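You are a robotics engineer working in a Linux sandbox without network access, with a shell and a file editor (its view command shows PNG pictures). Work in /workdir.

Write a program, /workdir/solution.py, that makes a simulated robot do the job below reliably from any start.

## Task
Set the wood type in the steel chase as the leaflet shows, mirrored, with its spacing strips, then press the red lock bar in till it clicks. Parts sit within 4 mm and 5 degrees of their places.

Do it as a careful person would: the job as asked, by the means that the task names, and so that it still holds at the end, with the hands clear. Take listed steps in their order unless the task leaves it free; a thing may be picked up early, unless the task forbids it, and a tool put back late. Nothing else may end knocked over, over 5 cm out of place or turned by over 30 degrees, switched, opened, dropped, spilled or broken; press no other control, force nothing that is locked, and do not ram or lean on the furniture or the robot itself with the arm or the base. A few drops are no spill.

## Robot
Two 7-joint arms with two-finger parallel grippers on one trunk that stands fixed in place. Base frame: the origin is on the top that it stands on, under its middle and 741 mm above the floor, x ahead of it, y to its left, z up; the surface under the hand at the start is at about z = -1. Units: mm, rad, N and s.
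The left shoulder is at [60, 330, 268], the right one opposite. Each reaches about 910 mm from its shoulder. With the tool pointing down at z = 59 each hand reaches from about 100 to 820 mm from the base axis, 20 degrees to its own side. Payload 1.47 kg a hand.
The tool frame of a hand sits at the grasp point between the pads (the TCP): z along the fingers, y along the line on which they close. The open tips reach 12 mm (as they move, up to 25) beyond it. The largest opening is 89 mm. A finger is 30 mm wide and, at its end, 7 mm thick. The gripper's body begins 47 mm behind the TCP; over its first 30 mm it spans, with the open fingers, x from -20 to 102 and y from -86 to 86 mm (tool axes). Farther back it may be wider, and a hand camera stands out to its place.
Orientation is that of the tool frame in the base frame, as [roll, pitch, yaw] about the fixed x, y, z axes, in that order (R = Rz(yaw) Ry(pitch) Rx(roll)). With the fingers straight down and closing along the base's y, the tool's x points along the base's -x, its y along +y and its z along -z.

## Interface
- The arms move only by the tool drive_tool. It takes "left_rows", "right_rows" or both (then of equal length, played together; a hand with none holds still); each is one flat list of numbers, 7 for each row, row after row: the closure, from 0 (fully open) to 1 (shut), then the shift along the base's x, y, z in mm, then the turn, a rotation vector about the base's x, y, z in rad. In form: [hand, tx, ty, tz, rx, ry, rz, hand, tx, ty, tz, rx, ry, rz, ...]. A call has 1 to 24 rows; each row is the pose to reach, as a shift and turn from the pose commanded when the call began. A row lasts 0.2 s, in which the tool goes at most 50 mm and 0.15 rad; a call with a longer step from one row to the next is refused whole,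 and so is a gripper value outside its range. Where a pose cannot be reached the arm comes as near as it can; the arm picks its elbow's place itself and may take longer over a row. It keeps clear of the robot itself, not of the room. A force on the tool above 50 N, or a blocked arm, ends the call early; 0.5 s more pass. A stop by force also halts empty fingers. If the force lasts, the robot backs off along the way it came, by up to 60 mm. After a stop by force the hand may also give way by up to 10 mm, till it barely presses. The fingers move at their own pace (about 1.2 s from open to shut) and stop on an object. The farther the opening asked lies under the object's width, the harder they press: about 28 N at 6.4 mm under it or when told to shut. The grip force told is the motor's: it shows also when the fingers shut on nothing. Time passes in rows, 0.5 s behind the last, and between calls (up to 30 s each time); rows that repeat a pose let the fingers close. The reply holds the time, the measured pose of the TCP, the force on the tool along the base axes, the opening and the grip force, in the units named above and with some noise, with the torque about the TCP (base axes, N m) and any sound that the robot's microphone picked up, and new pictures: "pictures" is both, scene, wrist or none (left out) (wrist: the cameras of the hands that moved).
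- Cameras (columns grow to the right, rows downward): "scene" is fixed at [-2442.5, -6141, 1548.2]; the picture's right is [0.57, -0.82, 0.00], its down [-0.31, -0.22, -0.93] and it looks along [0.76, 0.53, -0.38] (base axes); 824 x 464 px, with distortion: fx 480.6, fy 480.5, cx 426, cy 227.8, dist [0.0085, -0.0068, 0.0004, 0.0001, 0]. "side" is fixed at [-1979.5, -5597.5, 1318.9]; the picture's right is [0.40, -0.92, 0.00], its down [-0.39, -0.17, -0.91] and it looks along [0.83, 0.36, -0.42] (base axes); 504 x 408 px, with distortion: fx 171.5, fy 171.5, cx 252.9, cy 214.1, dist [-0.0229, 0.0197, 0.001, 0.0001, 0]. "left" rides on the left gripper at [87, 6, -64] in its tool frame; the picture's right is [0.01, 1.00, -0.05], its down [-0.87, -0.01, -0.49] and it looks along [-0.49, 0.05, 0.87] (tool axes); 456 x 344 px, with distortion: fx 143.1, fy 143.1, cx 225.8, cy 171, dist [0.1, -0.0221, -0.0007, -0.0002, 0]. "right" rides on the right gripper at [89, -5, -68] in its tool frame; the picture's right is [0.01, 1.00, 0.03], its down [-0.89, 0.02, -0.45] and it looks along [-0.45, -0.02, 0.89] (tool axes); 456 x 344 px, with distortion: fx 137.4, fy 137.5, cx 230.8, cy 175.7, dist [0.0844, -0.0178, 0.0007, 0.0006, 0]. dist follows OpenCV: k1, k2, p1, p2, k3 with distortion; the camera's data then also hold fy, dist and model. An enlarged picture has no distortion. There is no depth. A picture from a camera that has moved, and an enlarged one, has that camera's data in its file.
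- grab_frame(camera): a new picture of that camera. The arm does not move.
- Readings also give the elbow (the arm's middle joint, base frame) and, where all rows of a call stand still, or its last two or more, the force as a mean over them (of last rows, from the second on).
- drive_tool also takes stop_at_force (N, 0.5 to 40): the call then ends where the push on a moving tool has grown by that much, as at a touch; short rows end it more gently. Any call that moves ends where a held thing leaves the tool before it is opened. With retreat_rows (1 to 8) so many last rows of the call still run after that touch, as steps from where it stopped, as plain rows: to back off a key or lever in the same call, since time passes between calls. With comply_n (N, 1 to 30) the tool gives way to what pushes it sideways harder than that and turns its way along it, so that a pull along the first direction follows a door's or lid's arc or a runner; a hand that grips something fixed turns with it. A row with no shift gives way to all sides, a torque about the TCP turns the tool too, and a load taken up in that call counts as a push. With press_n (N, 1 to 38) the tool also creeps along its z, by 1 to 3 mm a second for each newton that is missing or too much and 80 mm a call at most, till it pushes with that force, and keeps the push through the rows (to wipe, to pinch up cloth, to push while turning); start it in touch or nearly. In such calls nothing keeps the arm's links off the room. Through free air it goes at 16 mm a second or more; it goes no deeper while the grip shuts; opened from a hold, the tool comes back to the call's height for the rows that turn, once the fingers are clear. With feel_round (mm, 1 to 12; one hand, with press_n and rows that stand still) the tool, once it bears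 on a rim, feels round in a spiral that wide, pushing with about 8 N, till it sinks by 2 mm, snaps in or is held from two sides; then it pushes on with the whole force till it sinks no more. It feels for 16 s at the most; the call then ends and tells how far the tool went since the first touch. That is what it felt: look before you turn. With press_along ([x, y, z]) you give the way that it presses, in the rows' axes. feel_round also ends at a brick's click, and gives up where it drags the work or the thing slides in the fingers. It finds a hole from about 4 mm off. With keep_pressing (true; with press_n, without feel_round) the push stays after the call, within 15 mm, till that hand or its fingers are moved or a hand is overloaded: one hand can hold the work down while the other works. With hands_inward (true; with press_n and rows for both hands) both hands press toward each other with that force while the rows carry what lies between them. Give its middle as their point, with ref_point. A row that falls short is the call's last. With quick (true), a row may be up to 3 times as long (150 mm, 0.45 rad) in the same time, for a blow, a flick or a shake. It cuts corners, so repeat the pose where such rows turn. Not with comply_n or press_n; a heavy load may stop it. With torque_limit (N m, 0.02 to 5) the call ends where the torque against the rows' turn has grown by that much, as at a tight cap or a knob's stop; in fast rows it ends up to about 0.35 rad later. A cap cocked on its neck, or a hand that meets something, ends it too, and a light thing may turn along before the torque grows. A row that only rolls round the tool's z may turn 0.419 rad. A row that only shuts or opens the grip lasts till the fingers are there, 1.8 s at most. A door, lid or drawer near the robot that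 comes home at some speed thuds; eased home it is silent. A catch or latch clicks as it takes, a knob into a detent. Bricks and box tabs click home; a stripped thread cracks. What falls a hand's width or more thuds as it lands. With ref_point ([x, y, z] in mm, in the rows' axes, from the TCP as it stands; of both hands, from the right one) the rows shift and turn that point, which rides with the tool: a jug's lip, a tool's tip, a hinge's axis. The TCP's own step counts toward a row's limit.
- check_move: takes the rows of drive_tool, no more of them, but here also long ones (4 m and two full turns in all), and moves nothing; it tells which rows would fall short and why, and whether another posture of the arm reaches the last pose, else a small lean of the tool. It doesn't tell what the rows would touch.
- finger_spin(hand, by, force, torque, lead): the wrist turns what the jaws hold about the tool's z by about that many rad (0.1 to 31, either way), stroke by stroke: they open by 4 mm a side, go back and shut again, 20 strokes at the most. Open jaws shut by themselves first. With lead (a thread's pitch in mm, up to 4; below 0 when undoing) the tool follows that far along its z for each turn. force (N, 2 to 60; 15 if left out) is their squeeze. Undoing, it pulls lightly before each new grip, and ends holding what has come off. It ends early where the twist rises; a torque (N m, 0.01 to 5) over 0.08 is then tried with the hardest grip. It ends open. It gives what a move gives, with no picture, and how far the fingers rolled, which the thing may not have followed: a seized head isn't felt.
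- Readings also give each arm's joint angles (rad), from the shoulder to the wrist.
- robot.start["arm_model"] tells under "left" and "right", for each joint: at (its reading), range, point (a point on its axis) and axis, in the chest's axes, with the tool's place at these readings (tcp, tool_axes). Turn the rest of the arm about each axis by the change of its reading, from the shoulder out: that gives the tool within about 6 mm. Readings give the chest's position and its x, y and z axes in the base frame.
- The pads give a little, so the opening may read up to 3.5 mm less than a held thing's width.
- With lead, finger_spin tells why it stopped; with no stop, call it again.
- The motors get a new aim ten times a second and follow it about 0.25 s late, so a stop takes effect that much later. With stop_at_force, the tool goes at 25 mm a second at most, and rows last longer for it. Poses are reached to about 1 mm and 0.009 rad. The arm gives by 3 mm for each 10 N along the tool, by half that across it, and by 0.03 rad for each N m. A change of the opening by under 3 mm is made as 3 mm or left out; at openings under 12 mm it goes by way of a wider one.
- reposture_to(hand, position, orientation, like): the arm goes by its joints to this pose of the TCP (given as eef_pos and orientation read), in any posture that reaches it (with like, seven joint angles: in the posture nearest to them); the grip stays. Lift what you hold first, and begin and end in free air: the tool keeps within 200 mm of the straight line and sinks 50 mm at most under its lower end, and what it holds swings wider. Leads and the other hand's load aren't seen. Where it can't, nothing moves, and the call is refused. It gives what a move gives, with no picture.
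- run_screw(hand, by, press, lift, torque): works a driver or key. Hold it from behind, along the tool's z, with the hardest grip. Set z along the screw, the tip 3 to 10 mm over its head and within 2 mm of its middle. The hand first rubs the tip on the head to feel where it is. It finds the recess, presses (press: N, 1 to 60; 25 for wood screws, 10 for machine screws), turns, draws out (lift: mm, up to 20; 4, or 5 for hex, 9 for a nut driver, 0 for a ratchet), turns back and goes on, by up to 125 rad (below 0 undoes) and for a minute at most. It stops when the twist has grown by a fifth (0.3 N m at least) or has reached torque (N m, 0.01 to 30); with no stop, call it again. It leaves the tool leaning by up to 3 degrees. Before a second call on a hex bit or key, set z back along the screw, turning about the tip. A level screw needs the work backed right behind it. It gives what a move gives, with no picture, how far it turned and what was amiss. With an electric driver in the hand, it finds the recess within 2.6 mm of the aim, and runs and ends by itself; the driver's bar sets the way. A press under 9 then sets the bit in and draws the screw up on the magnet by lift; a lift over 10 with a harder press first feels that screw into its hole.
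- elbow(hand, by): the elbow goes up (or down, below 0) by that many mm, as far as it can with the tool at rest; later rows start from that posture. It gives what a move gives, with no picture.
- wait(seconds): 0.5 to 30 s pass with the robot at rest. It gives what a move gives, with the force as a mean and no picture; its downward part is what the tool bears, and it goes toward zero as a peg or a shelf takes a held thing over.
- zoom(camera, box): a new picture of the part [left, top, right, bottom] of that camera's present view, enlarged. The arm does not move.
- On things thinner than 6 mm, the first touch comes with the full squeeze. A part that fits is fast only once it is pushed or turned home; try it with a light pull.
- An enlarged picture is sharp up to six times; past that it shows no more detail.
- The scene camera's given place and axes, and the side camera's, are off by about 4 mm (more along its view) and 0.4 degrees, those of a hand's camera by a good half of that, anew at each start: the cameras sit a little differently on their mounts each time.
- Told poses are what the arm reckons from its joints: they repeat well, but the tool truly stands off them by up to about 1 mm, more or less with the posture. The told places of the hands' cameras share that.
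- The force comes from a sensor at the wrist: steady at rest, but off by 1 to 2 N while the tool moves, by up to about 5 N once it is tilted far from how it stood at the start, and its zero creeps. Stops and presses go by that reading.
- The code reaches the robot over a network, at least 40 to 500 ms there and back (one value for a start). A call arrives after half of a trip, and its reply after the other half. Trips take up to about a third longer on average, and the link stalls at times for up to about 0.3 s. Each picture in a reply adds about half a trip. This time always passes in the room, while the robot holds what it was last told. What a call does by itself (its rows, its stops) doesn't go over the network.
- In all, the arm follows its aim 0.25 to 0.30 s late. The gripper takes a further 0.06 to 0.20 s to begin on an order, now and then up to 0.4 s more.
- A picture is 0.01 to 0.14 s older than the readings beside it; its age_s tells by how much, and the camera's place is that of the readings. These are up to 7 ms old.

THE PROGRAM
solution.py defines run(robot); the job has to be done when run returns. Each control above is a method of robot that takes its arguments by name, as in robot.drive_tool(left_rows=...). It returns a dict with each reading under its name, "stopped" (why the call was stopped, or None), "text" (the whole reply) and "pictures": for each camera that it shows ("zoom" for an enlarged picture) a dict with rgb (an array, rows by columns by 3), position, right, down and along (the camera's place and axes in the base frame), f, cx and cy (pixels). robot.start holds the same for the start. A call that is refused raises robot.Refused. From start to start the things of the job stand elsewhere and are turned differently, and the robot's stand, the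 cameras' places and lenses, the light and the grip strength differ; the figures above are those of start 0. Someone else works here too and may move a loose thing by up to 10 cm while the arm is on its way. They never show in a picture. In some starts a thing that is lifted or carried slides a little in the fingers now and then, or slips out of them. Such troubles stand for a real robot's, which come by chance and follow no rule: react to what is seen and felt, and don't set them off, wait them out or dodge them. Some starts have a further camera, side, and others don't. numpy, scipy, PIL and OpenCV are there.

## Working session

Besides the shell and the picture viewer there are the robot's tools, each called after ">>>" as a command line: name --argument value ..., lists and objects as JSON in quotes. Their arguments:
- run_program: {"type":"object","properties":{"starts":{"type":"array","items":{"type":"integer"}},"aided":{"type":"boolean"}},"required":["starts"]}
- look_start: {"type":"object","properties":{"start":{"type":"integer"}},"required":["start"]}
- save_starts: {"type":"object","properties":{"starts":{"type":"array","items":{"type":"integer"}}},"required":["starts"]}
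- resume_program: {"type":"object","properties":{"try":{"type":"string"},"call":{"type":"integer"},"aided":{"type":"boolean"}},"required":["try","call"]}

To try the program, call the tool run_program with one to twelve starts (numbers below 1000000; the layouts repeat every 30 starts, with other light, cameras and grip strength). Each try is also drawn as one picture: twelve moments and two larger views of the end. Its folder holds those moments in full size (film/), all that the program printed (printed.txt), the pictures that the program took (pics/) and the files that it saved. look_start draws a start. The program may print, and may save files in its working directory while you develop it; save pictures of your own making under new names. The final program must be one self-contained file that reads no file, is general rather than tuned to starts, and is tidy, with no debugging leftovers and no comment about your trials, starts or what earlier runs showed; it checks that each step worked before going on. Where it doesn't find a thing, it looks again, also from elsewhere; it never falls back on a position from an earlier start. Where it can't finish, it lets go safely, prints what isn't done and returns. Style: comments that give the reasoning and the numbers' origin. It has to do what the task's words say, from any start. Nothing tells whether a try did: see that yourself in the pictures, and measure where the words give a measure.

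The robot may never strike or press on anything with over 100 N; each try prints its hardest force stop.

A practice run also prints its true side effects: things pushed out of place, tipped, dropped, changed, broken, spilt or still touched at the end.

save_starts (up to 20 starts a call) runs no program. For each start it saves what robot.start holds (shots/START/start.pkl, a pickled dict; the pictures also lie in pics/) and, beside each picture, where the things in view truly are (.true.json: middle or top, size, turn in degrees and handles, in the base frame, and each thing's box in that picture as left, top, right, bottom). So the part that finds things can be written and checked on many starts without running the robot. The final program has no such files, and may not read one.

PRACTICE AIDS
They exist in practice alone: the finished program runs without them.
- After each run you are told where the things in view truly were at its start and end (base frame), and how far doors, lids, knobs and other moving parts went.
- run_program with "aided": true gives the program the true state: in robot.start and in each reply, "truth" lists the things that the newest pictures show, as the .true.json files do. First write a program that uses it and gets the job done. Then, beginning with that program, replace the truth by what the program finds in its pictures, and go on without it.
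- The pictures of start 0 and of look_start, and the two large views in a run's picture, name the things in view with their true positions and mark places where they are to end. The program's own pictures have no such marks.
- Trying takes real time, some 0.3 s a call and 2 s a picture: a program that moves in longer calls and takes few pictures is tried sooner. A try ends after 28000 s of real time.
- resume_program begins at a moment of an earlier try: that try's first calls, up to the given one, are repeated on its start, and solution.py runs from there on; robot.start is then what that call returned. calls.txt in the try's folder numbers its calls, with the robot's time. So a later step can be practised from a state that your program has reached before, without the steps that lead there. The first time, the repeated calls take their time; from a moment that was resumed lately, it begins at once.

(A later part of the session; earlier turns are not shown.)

```bash
cd /workdir; grep -B7 -A3 "its limit" runs/036_start110/log.txt | sed 's/  */ /g' | cut -c1-190; echo; grep -B9 -A3 "TROUBLE set_in the Y slid" runs/036_start3590/log.txt | sed 's/  */ /g' | cut -c1-190
```

```text
[565 950] set_in left lock bar
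[566 952] . repos l 0 [375.6 14.3 78.9] F [ 0.1 0.6 -1.2] gap 12.0 
[567 953] . repos l 0 [292.2 168.5 79.3] F [ 0.2 0.4 -1.1] gap 12.0 
[568 953] sight l chase [260.29 229.9 -2.72] [ -1. -5. 339.] score 0.98 weak 0.98 seen 0.74 err [-1.75 -0.1 0.28] 0.4deg tilt 0 
[569 953] held lock bar tips [-0.34 -4.66 15.16] axis [ 7.36 -2.63] yaw 1 score 0.98 weak 0.96 seen 0.41 err [-0.92 0.45 -0.21] -0.5deg tilt 4
[570 959] . drive l 24 [290.2 170.5 46.3] F [ 0.1 0.2 -1.5] gap 12.0 
[571 960] . drive l 1 [290.4 170.5 44.5] F [-0.1 0.5 -1.1] gap 12.0 
[572 961] . drive l 2 [291.2 169.4 44.5] F [0. 0.6 0.4] gap 18.4 stopped in row 2: the force on the tool passed its limit at 50 N (the readings are from after the stop)
[573 963] . drive l 5 [290.8 169.6 87. ] F [0.1 0.6 0. ] gap 18.4 
[574 963] sight l chase [260.38 229.68 -2.67] [ -2. -3. 342.] score 0.94 weak 0.94 seen 0.78 err [-1.65 -0.31 0.33] 0.6deg tilt 0 
[575 963] sight l lock bar [290.61 174.09 1.7 ] [ -0. 2. 339.] score 0.94 weak 0.87 seen 0.63 err [-1.37 -0.9 -0.8 ] 0.4deg tilt 0 MISFIT [-0.12 -1.51 0.16 -0.15 0.35]

[301 598] . drive r 21 [400.8 101.6 37.5] F [-1.2 0.1 -0.2] gap 54.1 
[302 600] . drive r 2 [400.9 101.7 38.5] F [-1.2 0.2 0.2] gap 42.1 
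[303 600] held Y tips [-9.62 -0.03 20.66] axis [-480.92 -0.99] yaw -6 score 0.92 weak 0.85 seen 0.59 err [ 1.14 -0.52 0.59] 0.2deg tilt 0
[304 603] . drive r 5 [391.9 109.6 80.7] F [-1.1 0.4 -0.7] gap 42.1 
[304 603] set_in right Y
[305 605] . repos r 0 [308.1 185.7 80.2] F [-0.5 -0.3 -0.5] gap 42.1 
[306 607] . repos r 0 [207.9 244.6 80. ] F [ 0.2 -0.7 0.1] gap 42.1 
[307 607] sight r chase [262.43 230.66 -3.56] [ 1. -3. 344.] score 0.92 weak 0.77 seen 0.72 err [0.41 0.65 0.44] 0.7deg tilt 0 
[308 607] held Y tips [-12.3 0.08 13.06] axis [-116.99 -0.44] yaw 3 score 0.67 weak 0.22 seen 0.91 err [1.38 0.17 3.19] 0.2deg tilt 0
[308 607] TROUBLE set_in the Y slid in the fingers
[308 607] PRINT Trying again: the Y slid in the fingers.
[308 607] set_aside right
[309 612] . repos r 0 [317.7 178.5 77. ] F [-0.3 -0.3 0. ] gap 42.1 
```

```bash
cd /workdir; wc -l src/*; cat src/60_job.py
```

```text
    12 src/00_header.py
   106 src/10_geometry.py
   227 src/20_things.py
   312 src/30_vision.py
   254 src/40_arm.py
   447 src/50_bench.py
   536 src/60_job.py
  1894 total


# --------------------------------------------------------------------------------------
# The job
# --------------------------------------------------------------------------------------

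RELEASE = 7.0  # how far the fingers open in the chase; more would push on the type


class Grip:
    """A way to take a part: the tool's pose in the part's frame, the width gripped and the
    opening before. tips is the middle between the fingertips, at the height of their
    lowest corner, seen from the stand: the face on which the part is to be laid down."""

    def __init__(self, tips, width, turn, tilt=0.0, slack=13, stand=pose()):
        self.tips, self.width, self.gap, self.stand = tips, width, width + slack, stand
        self.awkwardness = 1.2 * abs(tilt) + norm(tips[:2]) / 70
        self.tool = (stand @ raised(pose(*tips, rz=turn), PAD_HALF * abs(np.sin(tilt)))
                     @ pose(ry=tilt) @ DOWN @ pose(z=-tip_reach(width - 2)))


def setting_grips(kind):
    """The grips with which a part can go into the chase. Those that lean, or are off the
    middle, are for a chase that stands close to the robot."""
    if kind.name in TYPE:  # above the strips, and not past the side that meets the last letter
        places, y, z, width, slack = [max(0, PAD_HALF + 1.5 - kind.size[0] / 2)], 0, 13.5, 42, 13
    elif kind.name == "lock bar":  # so high on its handle that the fingers' backs clear the type
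        places, y, z, width, slack = [0], -4, 15, 12, 8
    else:
        places, y, z, width, slack = [0, -45, 45], 0, 3, 20, 13
    for way, turn in ((1, 0), (-1, np.pi)):
        yield from (Grip((x, y, z), width, turn, 0, slack) for x in places)
        # A leaning pad grips with its lower corner, which is 9 mm off its middle.
        yield from (Grip((-9 * np.sign(tilt) * way, y, min(z, 13.5)), width, turn, tilt, slack)
                    for tilt in (-0.8, -0.5, 0.5, 0.8))


def fetching_grips(kind):
    """Grips to bring a part out from where no setting grip can take it: narrow, high and
    offset ones for a crowd, and leaning ones for the robot's foot. By leaning one way and
    then the other, the hand also turns fallen type over, a quarter turn at a time."""
    for stand, (length, depth, height) in kind.stands():
        if kind.name in TYPE:
            sides = [((depth, length)[quarter % 2], quarter * np.pi / 2) for quarter in range(4)]
            leaning, upright = [(0, 0, 6)], [(x, 0, z) for x in (0, -8, 8) for z in (6, height - 8.5)]
        else:
            sides, z = [(depth, 0), (depth, np.pi)], 3 if height < depth else height - 7
            leaning, upright = [(x, 0, z) for x in (0, -35, 35)], [(x, 0, z) for x in range(-45, 46, 15)]
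        for width, turn in sides:
            yield from (Grip(tips, width, turn, 0.15 * step, 13, stand) for tips in leaning for step in range(-7, 6))
            yield from (Grip(apply(pose(rz=turn), tips), width, turn, 0, 6, stand) for tips in upright)


def ways_to_lay(part):
    """The poses in which a part can be let go over a place, the most upright first. A long
    part on its edge can't be turned flat in the hand, so it is let go leaning as far as the
    fingers allow: well past its balance at atan(12 / 20) = 0.54, so that it can't bounce back."""
    turns = [inv(stand) for stand, _ in part.kind.stands()]
    if part.name not in TYPE:
        turns += [pose(rx=roll) @ turn for turn in turns[1:] for roll in np.outer((0.95, 0.85, 0.75), (-1, 1)).flat]
    for turn in sorted(turns, key=lean_of):
        corners = apply(turn, part.corners())
        yield pose(*-corners.mean(0)[:2], -corners[:, 2].min()) @ turn


def cheapest(options):
    """The arm and the choice of the best of some options (cost, arm, choice), if there are any."""
    return min(options, key=lambda option: option[0], default=(None,) * 3)[1:]


class Job(Bench):
    """The work on the parts."""

    # Taking and laying down.

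    def room_at_slot(self, arm, slot, tool, width):
        """The room for the hand at a slot, with the tool at this pose on the part. The chase
        and the parts don't count: the fingers are meant to come close to them."""
        way = self.way_in(slot)
        tools = [self.chase.where @ at @ tool for at in (raised(way[0], -26), way[-1])]
        return self.room_at(arm, tools, width + RELEASE, [self.chase, *self.parts]).min()

    def forget_mishaps(self):
        for arm in self.arms:
            arm.mishaps.clear()

    def setters(self, slot):
        """The best arms and grips for putting a part into its slot, each with a cost."""
        options = [(self.room_at_slot(arm, slot, grip.tool, grip.width), arm, grip)
                   for arm in self.arms for grip in setting_grips(KINDS[slot.name])]
        options = [(grip.awkwardness - room, arm, grip) for room, arm, grip in options if room > TIGHT]
        if not options and any(arm.mishaps for arm in self.arms):  # then all get another chance
            self.forget_mishaps()
            return self.setters(slot)
        least = min((cost for cost, *_ in options), default=0)
        return [option for option in options if option[0] < least + 0.4]

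    def room_for_taking(self, slot, arm, grip, lies, places):
        """The room for a grip on a part that lies in this pose on each of the places. On the
        lock bar's handle the fingers just fit beside the set type."""
        but = [slot.part, *(other.part for other in self.filled() if slot.name == "lock bar")]
        return self.room_at(arm, [place @ lies @ grip.tool for place in places], grip.gap, but)

    def choose_grip(self, slot):
        """An arm and a grip that can also set the part, or else ones that can fetch it, if any."""
        part, setters, options = slot.part, self.setters(slot), []
        if not setters:
            raise GiveUp(f"no hand can reach the place for the {slot.name}")
        for cost, arm, grip in setters:
            room = self.room_for_taking(slot, arm, grip, pose(), [part.where])[0]
            if room > TIGHT:
                cost += apart(part.where, pose(*arm.shoulder)) / 2000 + 0.2 * (arm is not self.busy)
                options.append((cost - room, arm, grip))
        if not options:
            grips = [grip for grip in fetching_grips(part.kind) if lean_of(part.where @ grip.tool @ DOWN) < MOST_LEAN]
            for arm, gap in itertools.product(self.arms, {grip.gap for grip in grips}):
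                some = [grip for grip in grips if grip.gap == gap]
                tools = [part.where @ grip.tool for grip in some]
                for grip, tool, room in zip(some, tools, self.room_at(arm, tools, gap)):
                    cost = 2 * lean_of(grip.stand) + max(lean_of(tool @ DOWN), grip.awkwardness) + grip.tips[2] / 40
                    options += [(cost - room, arm, grip)] * bool(room > TIGHT)
        return cheapest(options)

    def ease_out(self, part):
        """Slide a part into the open, with the fingertips on its top; they grip better than the table."""
        stand, size = part.kind.stand_for(part.where)
        top = pose(*apply(part.where @ stand, size * UP), rz=yaw_of(part.where @ stand))
        points, solids = apply(part.where, part.balls()[:, :3]), self.blockers(part)

        def merit(shift):
            """How free the part lies after a shift, less what it would shove on the way."""
            swept = points + np.linspace(0, shift, 9)[:, None]
            spaces = np.min([box_distance(swept, solid) for solid in solids], 0) - 4
            return spaces[-1].clip(None, 20).mean() + 10 * min(spaces.min(), 0) - norm(shift) / 50

        shifts = [top[:3, :2] @ shift for length in (20, 45, 70) for shift in ring(16, length)]
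        shift = pose(*max(shifts, key=merit))
        tools = [top @ pose(x * size[0], y, tip_reach(0), rz=quarter * np.pi / 2) @ DOWN
                 for x in (0, -0.25, 0.25) for y in (0, -5, 5) for quarter in range(4)]
        options = []
        for arm in self.arms:
            rooms = np.min([self.room_at(arm, at @ tools, 0, [part]) for at in (pose(), shift)], 0)
            options += [(apart(tool, top) / 100 + apart(top, pose(*arm.shoulder)) / 2000 - min(room, 0.6), arm, tool)
                        for tool, room in zip(tools, rooms) if room > TIGHT]
        arm, tool = cheapest(options)
        if arm is None:
            return
        arm.set_gap(0)
        self.travel(arm, raised(tool, HOVER))
        if not arm.drive(raised(tool, 13), step=DESCENT, stop_at_force=6)["stopped"]:  # above the lock bar's handle
            if arm.drive(raised(tool, -3), step=FEELING, stop_at_force=3)["stopped"]:
                arm.drive(shift @ arm.aim, step=4, press_n=8)
                part.where = shift @ part.where
        arm.drive(raised(arm.aim, HOVER), step=12)

    def pick(self, slot):
        """Take up a slot's part. It is measured from just above, since it may have been moved;
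        then the opening and a picture have to show that it is in the fingers."""
        part = slot.part
        arm, grip = self.choose_grip(slot)
        if arm is None:  # the map may be out of date, every grip may have failed by bad luck, or it is hemmed in
            self.forget_mishaps()
            self.search(part, part.where)
            if self.choose_grip(slot)[0] is None:
                self.ease_out(part)
            raise Trouble(f"no hand could get at the {part.name}")
        planned = part.where @ grip.tool
        if grip.gap < arm.gap:
            arm.set_gap(grip.gap)
        self.travel(arm, way_up(planned)[1])
        arm.set_gap(grip.gap)
        self.sight(arm, part)
        if self.remedy(slot) != self.pick:
            return
        tool = part.where @ grip.tool
        rooms = self.room_at(arm, [tool, planned], grip.gap)
        if angle_between(tool, planned) > 0.5 or rooms[0] < min(TIGHT, rooms[1]) - 0.1:
            raise Trouble(f"the {part.name} lies otherwise than it seemed")
        back, above = way_up(tool)
        if arm.drive(raised(above, -8), back, tool, step=DESCENT, stop_at_force=6)["stopped"]:
            arm.mishaps.append(tool)
            arm.drive(back, above, step=12)
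            raise Trouble(f"the fingers met something on the way down to the {part.name}")
        arm.set_gap(grip.width - 8)  # the full squeeze comes at 6.4 mm under the width
        if abs(arm.gap - grip.width + 1) > 3.5:  # the pads give a little
            self.let_go(arm, max(grip.gap, arm.gap + 6))
            raise Trouble(f"the fingers missed the {part.name}")
        arm.held, arm.hold = part, inv(grip.tool)
        if not self.sight_held(arm) and not part.is_trusted():
            arm.held = None
            self.let_go(arm, grip.gap)
            self.search_again(part)
        part.trust = 0
        if self.in_chase(part, part.where):  # straight up, so as not to drag its neighbours along
            back = raised(tool, 30)
        arm.drive(back, above, step=12)

    def let_go(self, arm, gap):
        if arm.held:
            arm.held.where = arm.tool @ arm.hold
        arm.held = None
        arm.set_gap(gap)
        arm.drive(*way_up(arm.aim), step=12)

    def free_places(self, part):
        """Poses for a part on the bare table, the handiest first. Only what lies between other
        things is sure to be table, and within 230 mm of a column both arms are cramped."""
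        known = [thing.where[:2, 3] for thing in self.lying()] + [arm.shoulder[:2] for arm in self.arms]
        hull = cv2.convexHull(np.float32(known))
        places = [pose(x, y, self.busy.table, rz=turn * np.pi / 4)
                  for x in range(100, 600, 25) for y in range(-600, 601, 25) for turn in range(8)
                  if cv2.pointPolygonTest(hull, (x, y), True) > 20]
        points = np.array([apply(place, part.balls()[:, :3]) for place in places])
        free = np.min([box_distance(points, solid).min(1) for solid in self.solids() + self.feet()], 0) - 4
        costs = [apart(place, self.busy.aim) + apart(place, self.chase.where) / 2 - 8 * min(space, 40)
                 - 8 * min(230, *(apart(place, pose(*arm.shoulder)) for arm in self.arms))
                 for place, space in zip(places, free)]
        return [places[i] for i in np.argsort(costs) if free[i] > 12]

    def best_place(self, arm, places, tool, next_grips):
        """The first of the places where there is ample room for the tool at this pose on it, and
        then for one of the next grips; or else the best one, if any."""
        place, best = None, 0
        for some in (places[i:i + 60] for i in range(0, len(places), 60)):
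            here = self.room_at(arm, [raised(at, 2) @ tool for at in some], arm.gap + 12)
            then = np.max([np.full(len(some), 0.01)] + [room_for(some) for room_for in next_grips], 0)
            rooms = np.minimum(here, then).clip(None, 0.55) * (here > TIGHT)
            if rooms.max() > best:
                place, best = some[rooms.argmax()], rooms.max()
            if best > 0.5:
                break
        return place

    def set_aside(self, arm, first_try=True):
        """Lay the held part as upright as the grip allows, and where a hand can take it again:
        to set it, or else to turn it over further."""
        part = arm.held
        slot = next(slot for slot in self.slots if slot.part is part)
        places, balls = self.free_places(part), hand_balls(arm.gap + 12)
        for way in ways_to_lay(part):
            tool, lies = way @ inv(arm.hold), way if part.name in TYPE else pose()
            if lean_of(tool @ DOWN) > MOST_LEAN or min(apply(tool, balls[:, :3])[:, 2] - balls[:, 3]) < -1:
                continue
            grips = [option[1:] for option in self.setters(slot)]
            if lean_of(lies) > 1:
                grips = [(other, grip) for other in self.arms for grip in fetching_grips(part.kind)
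                         if lean_of(grip.stand) < lean_of(lies) - 1 and 0.6 < lean_of(lies @ grip.tool @ DOWN) < 0.9]
            next_grips = [partial(self.room_for_taking, slot, *grip, lies) for grip in grips]
            place = self.best_place(arm, places, tool, next_grips)
            if place is not None:
                break
        else:
            raise GiveUp(f"there is no free place for the {part.name}")
        self.travel(arm, raised(place @ tool, HOVER))
        self.sight_held(arm)
        tool = place @ way @ inv(arm.hold)
        arm.drive(raised(tool, HOVER - 8), raised(tool, 1), step=DESCENT, stop_at_force=5)
        # An early touch means that something lies there, or else that the part hangs low.
        if first_try and arm.tool[2, 3] > tool[2, 3] + 10:
            arm.mishaps += [tool] * 2
            arm.drive(raised(tool, HOVER), step=12)
            self.recognise(self.look_round(place))
            return self.set_aside(arm, False)
        arm.held, part.where = None, place @ lies
        self.let_go(arm, arm.gap + 12)

    def empty_hands(self):
        if self.holder():
            self.set_aside(self.holder())

    def search(self, thing, near):
        """A search goes high and far, so nothing is taken along."""
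        self.empty_hands()
        super().search(thing, near)

    # Setting.

    def way_in(self, slot):
        """The poses, in the chase's frame, through which a part goes in. The play is hardly
        more than the arm's scatter, so a part comes down clear of its neighbours and then
        slides up to them; where it fills a gap, it finds one side first. If it has caught, it
        never got to that side, and it goes farther the next time."""
        def at(x, y, z):
            farther = slot.catches % 3 * np.array([-1, slot.name == "lock bar"]) * (not slot.free.all())
            return pose(x, y, z) @ slot.seat @ pose(*farther)

        over = RIM - BED + 2
        if slot.name in TYPE and slot.free[0]:
            return [at(3, -3, 27), at(3, -3, 2), at(-0.6, 0.6, 2), at(-0.3, 0.3, 1)]
        if slot.name in TYPE:  # rubbing on the last letter does no harm, but the wall would stop it
            return [at(4, -3, 27), at(4, -3, over), at(-0.8, -3, over), at(0.4, -3, over),
                    at(0.4, -3, 2), at(0.9, 0.6, 2), at(0.9, 0.3, 1)]

        # Long parts go in with one end dipped, strips with room for a finger beside them.
        length = KINDS[slot.name].size[0]
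        play, lane = {"green strip": (1, at(20, 0, 0)), "brown strip": (2, at(0, -20, 0)),
                      "lock bar": (2, at(0, -1, 0))}[slot.name]

        def dipped(clear, z, slope, y=0.0):
            return lane @ pose(clear - (length + play) / 2, y, z, ry=-slope) @ pose(length / 2)

        way = [dipped(4, 8, 0.06), dipped(-0.8, 8, 0.06), dipped(-0.8, 8, 0), dipped(play / 2, 8, 0)]
        if slot.name == "lock bar":  # it passes the type first, and rests 1.5 mm high on its catch
            return [dipped(4, 27, 0.06, -3), dipped(4, over, 0.06, -3), dipped(4, over, 0.06, 1.5),
                    dipped(4, over, 0.06), *way, dipped(play / 2, 2.5, 0)]
        return [dipped(4, 27, 0.06), *way, dipped(play / 2, 1, 0)]

    def can_set(self, arm, slot):
        """Whether the part sits in the fingers so that they fit into the chase with it."""
        tool = inv(arm.hold)
        pad = apply(tool, [(x, 0, tip_reach(arm.gap) - back) for x in range(-15, 16, 5) for back in (0, 4, 8)])
        fits = arm.held is slot.part and lean_of(tool @ DOWN) < 0.92 and abs(tool[1, 1]) > 0.9
        if slot.name in TYPE:
            fits &= pad[:, 2].min() > 11 and all(pad[pad[:, 2] < 22, 0] > -slot.part.kind.size[0] / 2 - 1)
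        elif slot.name == "lock bar":
            fits &= pad[:, 2].min() > 10
        return fits and self.room_at_slot(arm, slot, tool, arm.gap) > TIGHT / 2

    def set_in(self, arm, slot):
        """Put the held part into its slot. It may rub on its neighbours, but is let go only
        if it has come down to the bed."""
        way = self.way_in(slot)
        above = raised(way[0], HOVER - way[0][2, 3])
        self.travel(arm, self.chase.where @ above @ inv(arm.hold))
        self.sight(arm, self.chase)
        self.sight_held(arm)
        if not self.can_set(arm, slot):
            raise Trouble(f"the {slot.name} slid in the fingers")
        above, *tools = (self.chase.where @ at @ inv(arm.hold) for at in (above, *way))
        arm.drive(*tools, step=DESCENT, stop_at_force=14)
        if arm.tool[2, 3] > tools[-1][2, 3] + 5:
            arm.drive(raised(arm.aim, above[2, 3] - arm.aim[2, 3]), step=8)
            slot.catches += 1
            if slot.catches % 2 == 0:
                self.review()
            raise Trouble(f"the {slot.name} caught on something")
        self.let_go(arm, arm.gap + RELEASE)

    def misfit(self, slot):
        """How a part lies off its seat: its shift along the chase's axes, its turn and its lean."""
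        seen = inv(self.chase.where) @ slot.part.where
        folds = 2 * np.pi / slot.part.kind.period
        return *(seen - slot.seat)[:3, 3], wrap((yaw_of(seen) - yaw_of(slot.seat)) * folds) / folds, lean_of(seen)

    def remedy(self, slot):
        """What a measured part still needs; None if it is within the 2 mm of play and 3 degrees
        of its seat. What is left after pushing it to the stop is mostly the cameras' error, so the
        limits widen with each push. If a real gap is left, the last part of the row, or the lock
        bar, catches on the way in, and the forme is gone over again."""
        x, y, z, turn, lean = self.misfit(slot)
        if not (-4 < x < 28 and -28 < y < 4) or abs(z) > 3.5 or abs(turn) > 0.2 or lean > 0.04:
            return self.pick
        if slot.name == "lock bar":
            return self.pick if max(x, -y) > 4 else None
        lag = max(*slot.free * [x, -y], 42 * abs(turn))
        return self.push_home if lag > 2.2 + 0.4 * slot.pushes else None

    def poke(self, tips, length=0.0):
        """Bring shut fingers above a pose of their tips in the chase's frame, and look at the
        chase. Where room is short the hand leans, but never toward that pose's y, which is
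        the way it will push for some length. Returns the arm, and its tool's pose in the chase's frame."""
        tools = [tips @ pose(0, 0, 7 * np.sin(back), back, side) @ pose(-PAD_HALF * np.sign(side), 0, tip_reach(0))
                 @ pose(rz=turn) @ DOWN for back in (0, 0.4) for side in (0, -0.45, 0.45) for turn in (0, np.pi)]
        options = []
        for arm in self.arms:
            rooms = np.min([self.room_at(arm, self.chase.where @ pose(*tips[:3, 1] * far) @ tools, 0,
                                         [self.chase, *self.parts]) for far in (0, length)], 0)
            options += [(lean_of(tool @ DOWN) + 0.03 * angle_between(arm.aim, self.chase.where @ tool)
                         + 0.2 * (arm is not self.busy) - min(2 * room, 1), arm, tool)
                        for tool, room in zip(tools, rooms)]
        arm, tool = cheapest(options)
        arm.set_gap(0)
        self.travel(arm, self.chase.where @ raised(tool, HOVER))
        self.sight(arm, self.chase)
        return arm, tool

    def push_home(self, slot):
        """Push a part that lies on the bed to the left or to the top, whichever is farther."""
        x, y, *_ = self.misfit(slot)
        axis = np.argmax(np.where(slot.free, [x, -y], -np.inf))
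        way = np.array([(-1, 0, 0), (0, 1, 0)][axis])
        lies = inv(self.chase.where) @ slot.part.where
        back, home = (min(apply(where, slot.part.corners()) @ way) for where in (lies, slot.seat))
        tips = pose(*lies[:2, 3], RIM + 2.5 if slot.name in TYPE else BED + 6, rz=(np.pi / 2, 0)[axis])
        tips[axis, 3] = (back - 11) * way[axis]  # a finger is 7 thick, and comes down 4 clear
        length = home - back + 4
        arm, tool = self.poke(tips, length)

        def along(length, height=0):
            return self.chase.where @ pose(*way * length + [0, 0, height]) @ tool

        if not arm.drive(along(0, HOVER - 8), along(0), step=DESCENT, stop_at_force=6)["stopped"]:
            if not arm.drive(along(length - 2), step=DESCENT, stop_at_force=6)["stopped"]:
                arm.drive(along(length + 4), step=FEELING, stop_at_force=6)
            length = min(length, (inv(self.chase.where) @ arm.tool - tool)[:3, 3] @ way)
            arm.drive(along(length - 4), step=5)
            slot.part.where = self.chase.where @ pose(*way * max(length - 4, 0)) @ lies
        slot.pushes += 1
        arm.drive(raised(arm.aim, HOVER + 10))

    def advance(self, slot):
        """Do the next thing that a slot needs. True once its part is seen on its seat."""
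        arm, part = self.holder(), slot.part
        if arm and self.can_set(arm, slot):
            self.set_in(arm, slot)
        elif arm:
            self.set_aside(arm)
        elif part.where is None:
            self.search(part, self.busy.aim)
        elif apart(part.where, self.chase.where @ slot.seat) > 40:
            self.pick(slot)
        else:
            if apart(self.busy.aim, part.where) > 45 or lean_of(self.busy.aim @ DOWN) > 0.6:
                arm = self.viewer(part.where)
                self.hover_near(arm, part.where, 110, np.clip(arm.polar(arm.aim)[3], -2.1, 2.1))
            self.sight(self.busy, self.chase)
            self.sight(self.busy, part)
            remedy = self.remedy(slot)
            if remedy:
                remedy(slot)
            else:
                slot.offset, part.trust = inv(self.chase.where @ slot.seat) @ part.where, 0
        return slot.offset is not None

    def fill(self, slot):
        """A slot takes three steps if all goes well, and a dozen more for each bad fall."""
        if slot.part is None:  # of two like parts, the nearer one
            taken = [other.part for other in self.slots]
            slot.part = min((part for part in self.parts if part.name == slot.name and part not in taken),
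                            key=lambda part: np.inf if part.where is None else apart(part.where, self.chase.where))
        self.insist(partial(self.advance, slot), 60, f"the {slot.name} could not be set")

    def review(self):
        """Measure all that is set once more, and put right what has shifted. The last part
        comes first, since pushing it takes the others along."""
        self.empty_hands()
        pictures = self.look_round(self.chase.where)
        fit = self.measure(pictures, self.chase, [self.chase.where], reaches=(2.5, 1.5, 1))
        if fit.score < 0.6:
            self.search_again(self.chase)
        self.put(self.chase, fit.where)
        filled, shifted = self.filled(), []
        for i, slot in enumerate(filled):
            part, later = slot.part, [solid for other in filled[i + 1:] for solid in other.part.solids()]
            if slot.name not in TYPE and any(box_distance(part.where[:3, 3], solid) < 20 for solid in later):
                continue  # type holds this strip in place, and its shadows would pass for the strip's edges
            fit = self.measure(pictures, part, [part.where])
            if fit.score < 0.7:  # it can only have gone to the right, or down
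                shifts = {(x * slot.free[0], -y * slot.free[1]) for x in (0, 7, 14) for y in (0, 7, 14)}
                fit = self.measure(pictures, part, [self.chase.where @ pose(*shift) @ slot.seat for shift in shifts])
            if fit.seen > 0.5 and (slot.name in TYPE or fit.score > 0.8):  # strips show little beside the type
                part.where, slot.offset = fit.where, inv(self.chase.where @ slot.seat) @ fit.where
                if fit.score < 0.6 or self.remedy(slot):
                    slot.offset, slot.pushes = None, 0
                    shifted.append(slot)
        for slot in reversed(shifted):
            self.fill(slot)

    def lock(self):
        """Press on the lock bar's handle with shut fingers. True once the click was heard."""
        slot = self.slots[-1]
        arm, tool = self.poke(slot.seat @ pose(*slot.offset[:2, 3]) @ pose(0, -4, 21))
        tool = self.chase.where @ tool
        if not arm.drive(raised(tool, HOVER - 8), raised(tool, 6), step=DESCENT, stop_at_force=6)["stopped"]:
            arm.drive(raised(tool, -3), step=FEELING, stop_at_force=3)
            if arm.tool[2, 3] > tool[2, 3] - 2:
                arm.drive(*[arm.aim] * 15, press_n=38, press_along=[0, 0, -1])  # a catch takes up to about 35 N
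                if not arm.clicked:  # a little more, but short of the robot's own stop at 50 N
                    arm.drive(raised(arm.aim, -GIVE * (45 - arm.force[2])), step=FEELING)
        with suppress(Trouble):
            arm.drive(*way_up(tool), step=8)
        return any(arm.clicked for arm in self.arms)

    # The whole.

    def insist(self, step, tries, failure):
        """Repeat a step till it doesn't return False or run into trouble."""
        for _ in range(tries):
            try:
                if step() is not False:
                    return
            except (Trouble, self.robot.Refused) as trouble:
                print(f"Trying again: {trouble}.")
        raise GiveUp(failure)

    def make_ready(self):
        """Take both hands up and to their sides, find everything, and check the cameras."""
        for arm in self.arms:
            arm.drive(raised(arm.aim, max(ALOFT - arm.aim[2, 3], 0)), step=45)
        for arm in sorted(self.arms, key=lambda arm: -arm.side * arm.aim[1, 3]):
            self.park(arm)
        self.survey()
        if any(thing.where is None for thing in self.things):
            self.survey(300, -np.pi / 2)
        if self.chase.where is None:
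            raise Trouble("the chase was not seen")
        for arm in self.arms[::-1]:
            if not arm.calibrated:
                self.calibrate(arm)
        for thing in self.lying():
            thing.where[2, 3] = self.busy.table

    def work(self):
        self.insist(self.make_ready, 5, "the chase could not be found and measured")
        for slot in self.slots[:-1]:
            self.fill(slot)
        self.insist(self.review, 3, "the forme could not be checked")
        self.fill(self.slots[-1])
        self.insist(self.lock, 6, "the lock bar did not click")

    def stand_down(self):
        """Lay down what is held, if need be right where it is, and take the hands clear."""
        arm, setbacks = self.holder(), (Trouble, GiveUp, self.robot.Refused)
        if arm and self.chase.where is not None:
            with suppress(*setbacks):
                self.set_aside(arm)
        if arm and arm.held:
            with suppress(*setbacks):
                height = apply(arm.tool @ arm.hold, arm.held.corners())[:, 2].min() - arm.table
                arm.drive(raised(arm.aim, -height), step=DESCENT, stop_at_force=4)
                self.let_go(arm, arm.gap + RELEASE)
        if self.busy:
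            with suppress(*setbacks):
                self.park(self.busy)


def run(robot):
    job = Job(robot)
    try:
        job.work()
        print("The forme is set, and the lock bar has clicked.")
    except GiveUp as reason:
        undone = [f"set the {slot.name}" for slot in job.slots if slot.offset is None] + ["lock the forme"]
        print(f"Giving up: {reason}. Still to do: {', '.join(undone)}.")
    finally:
        job.stand_down()
```

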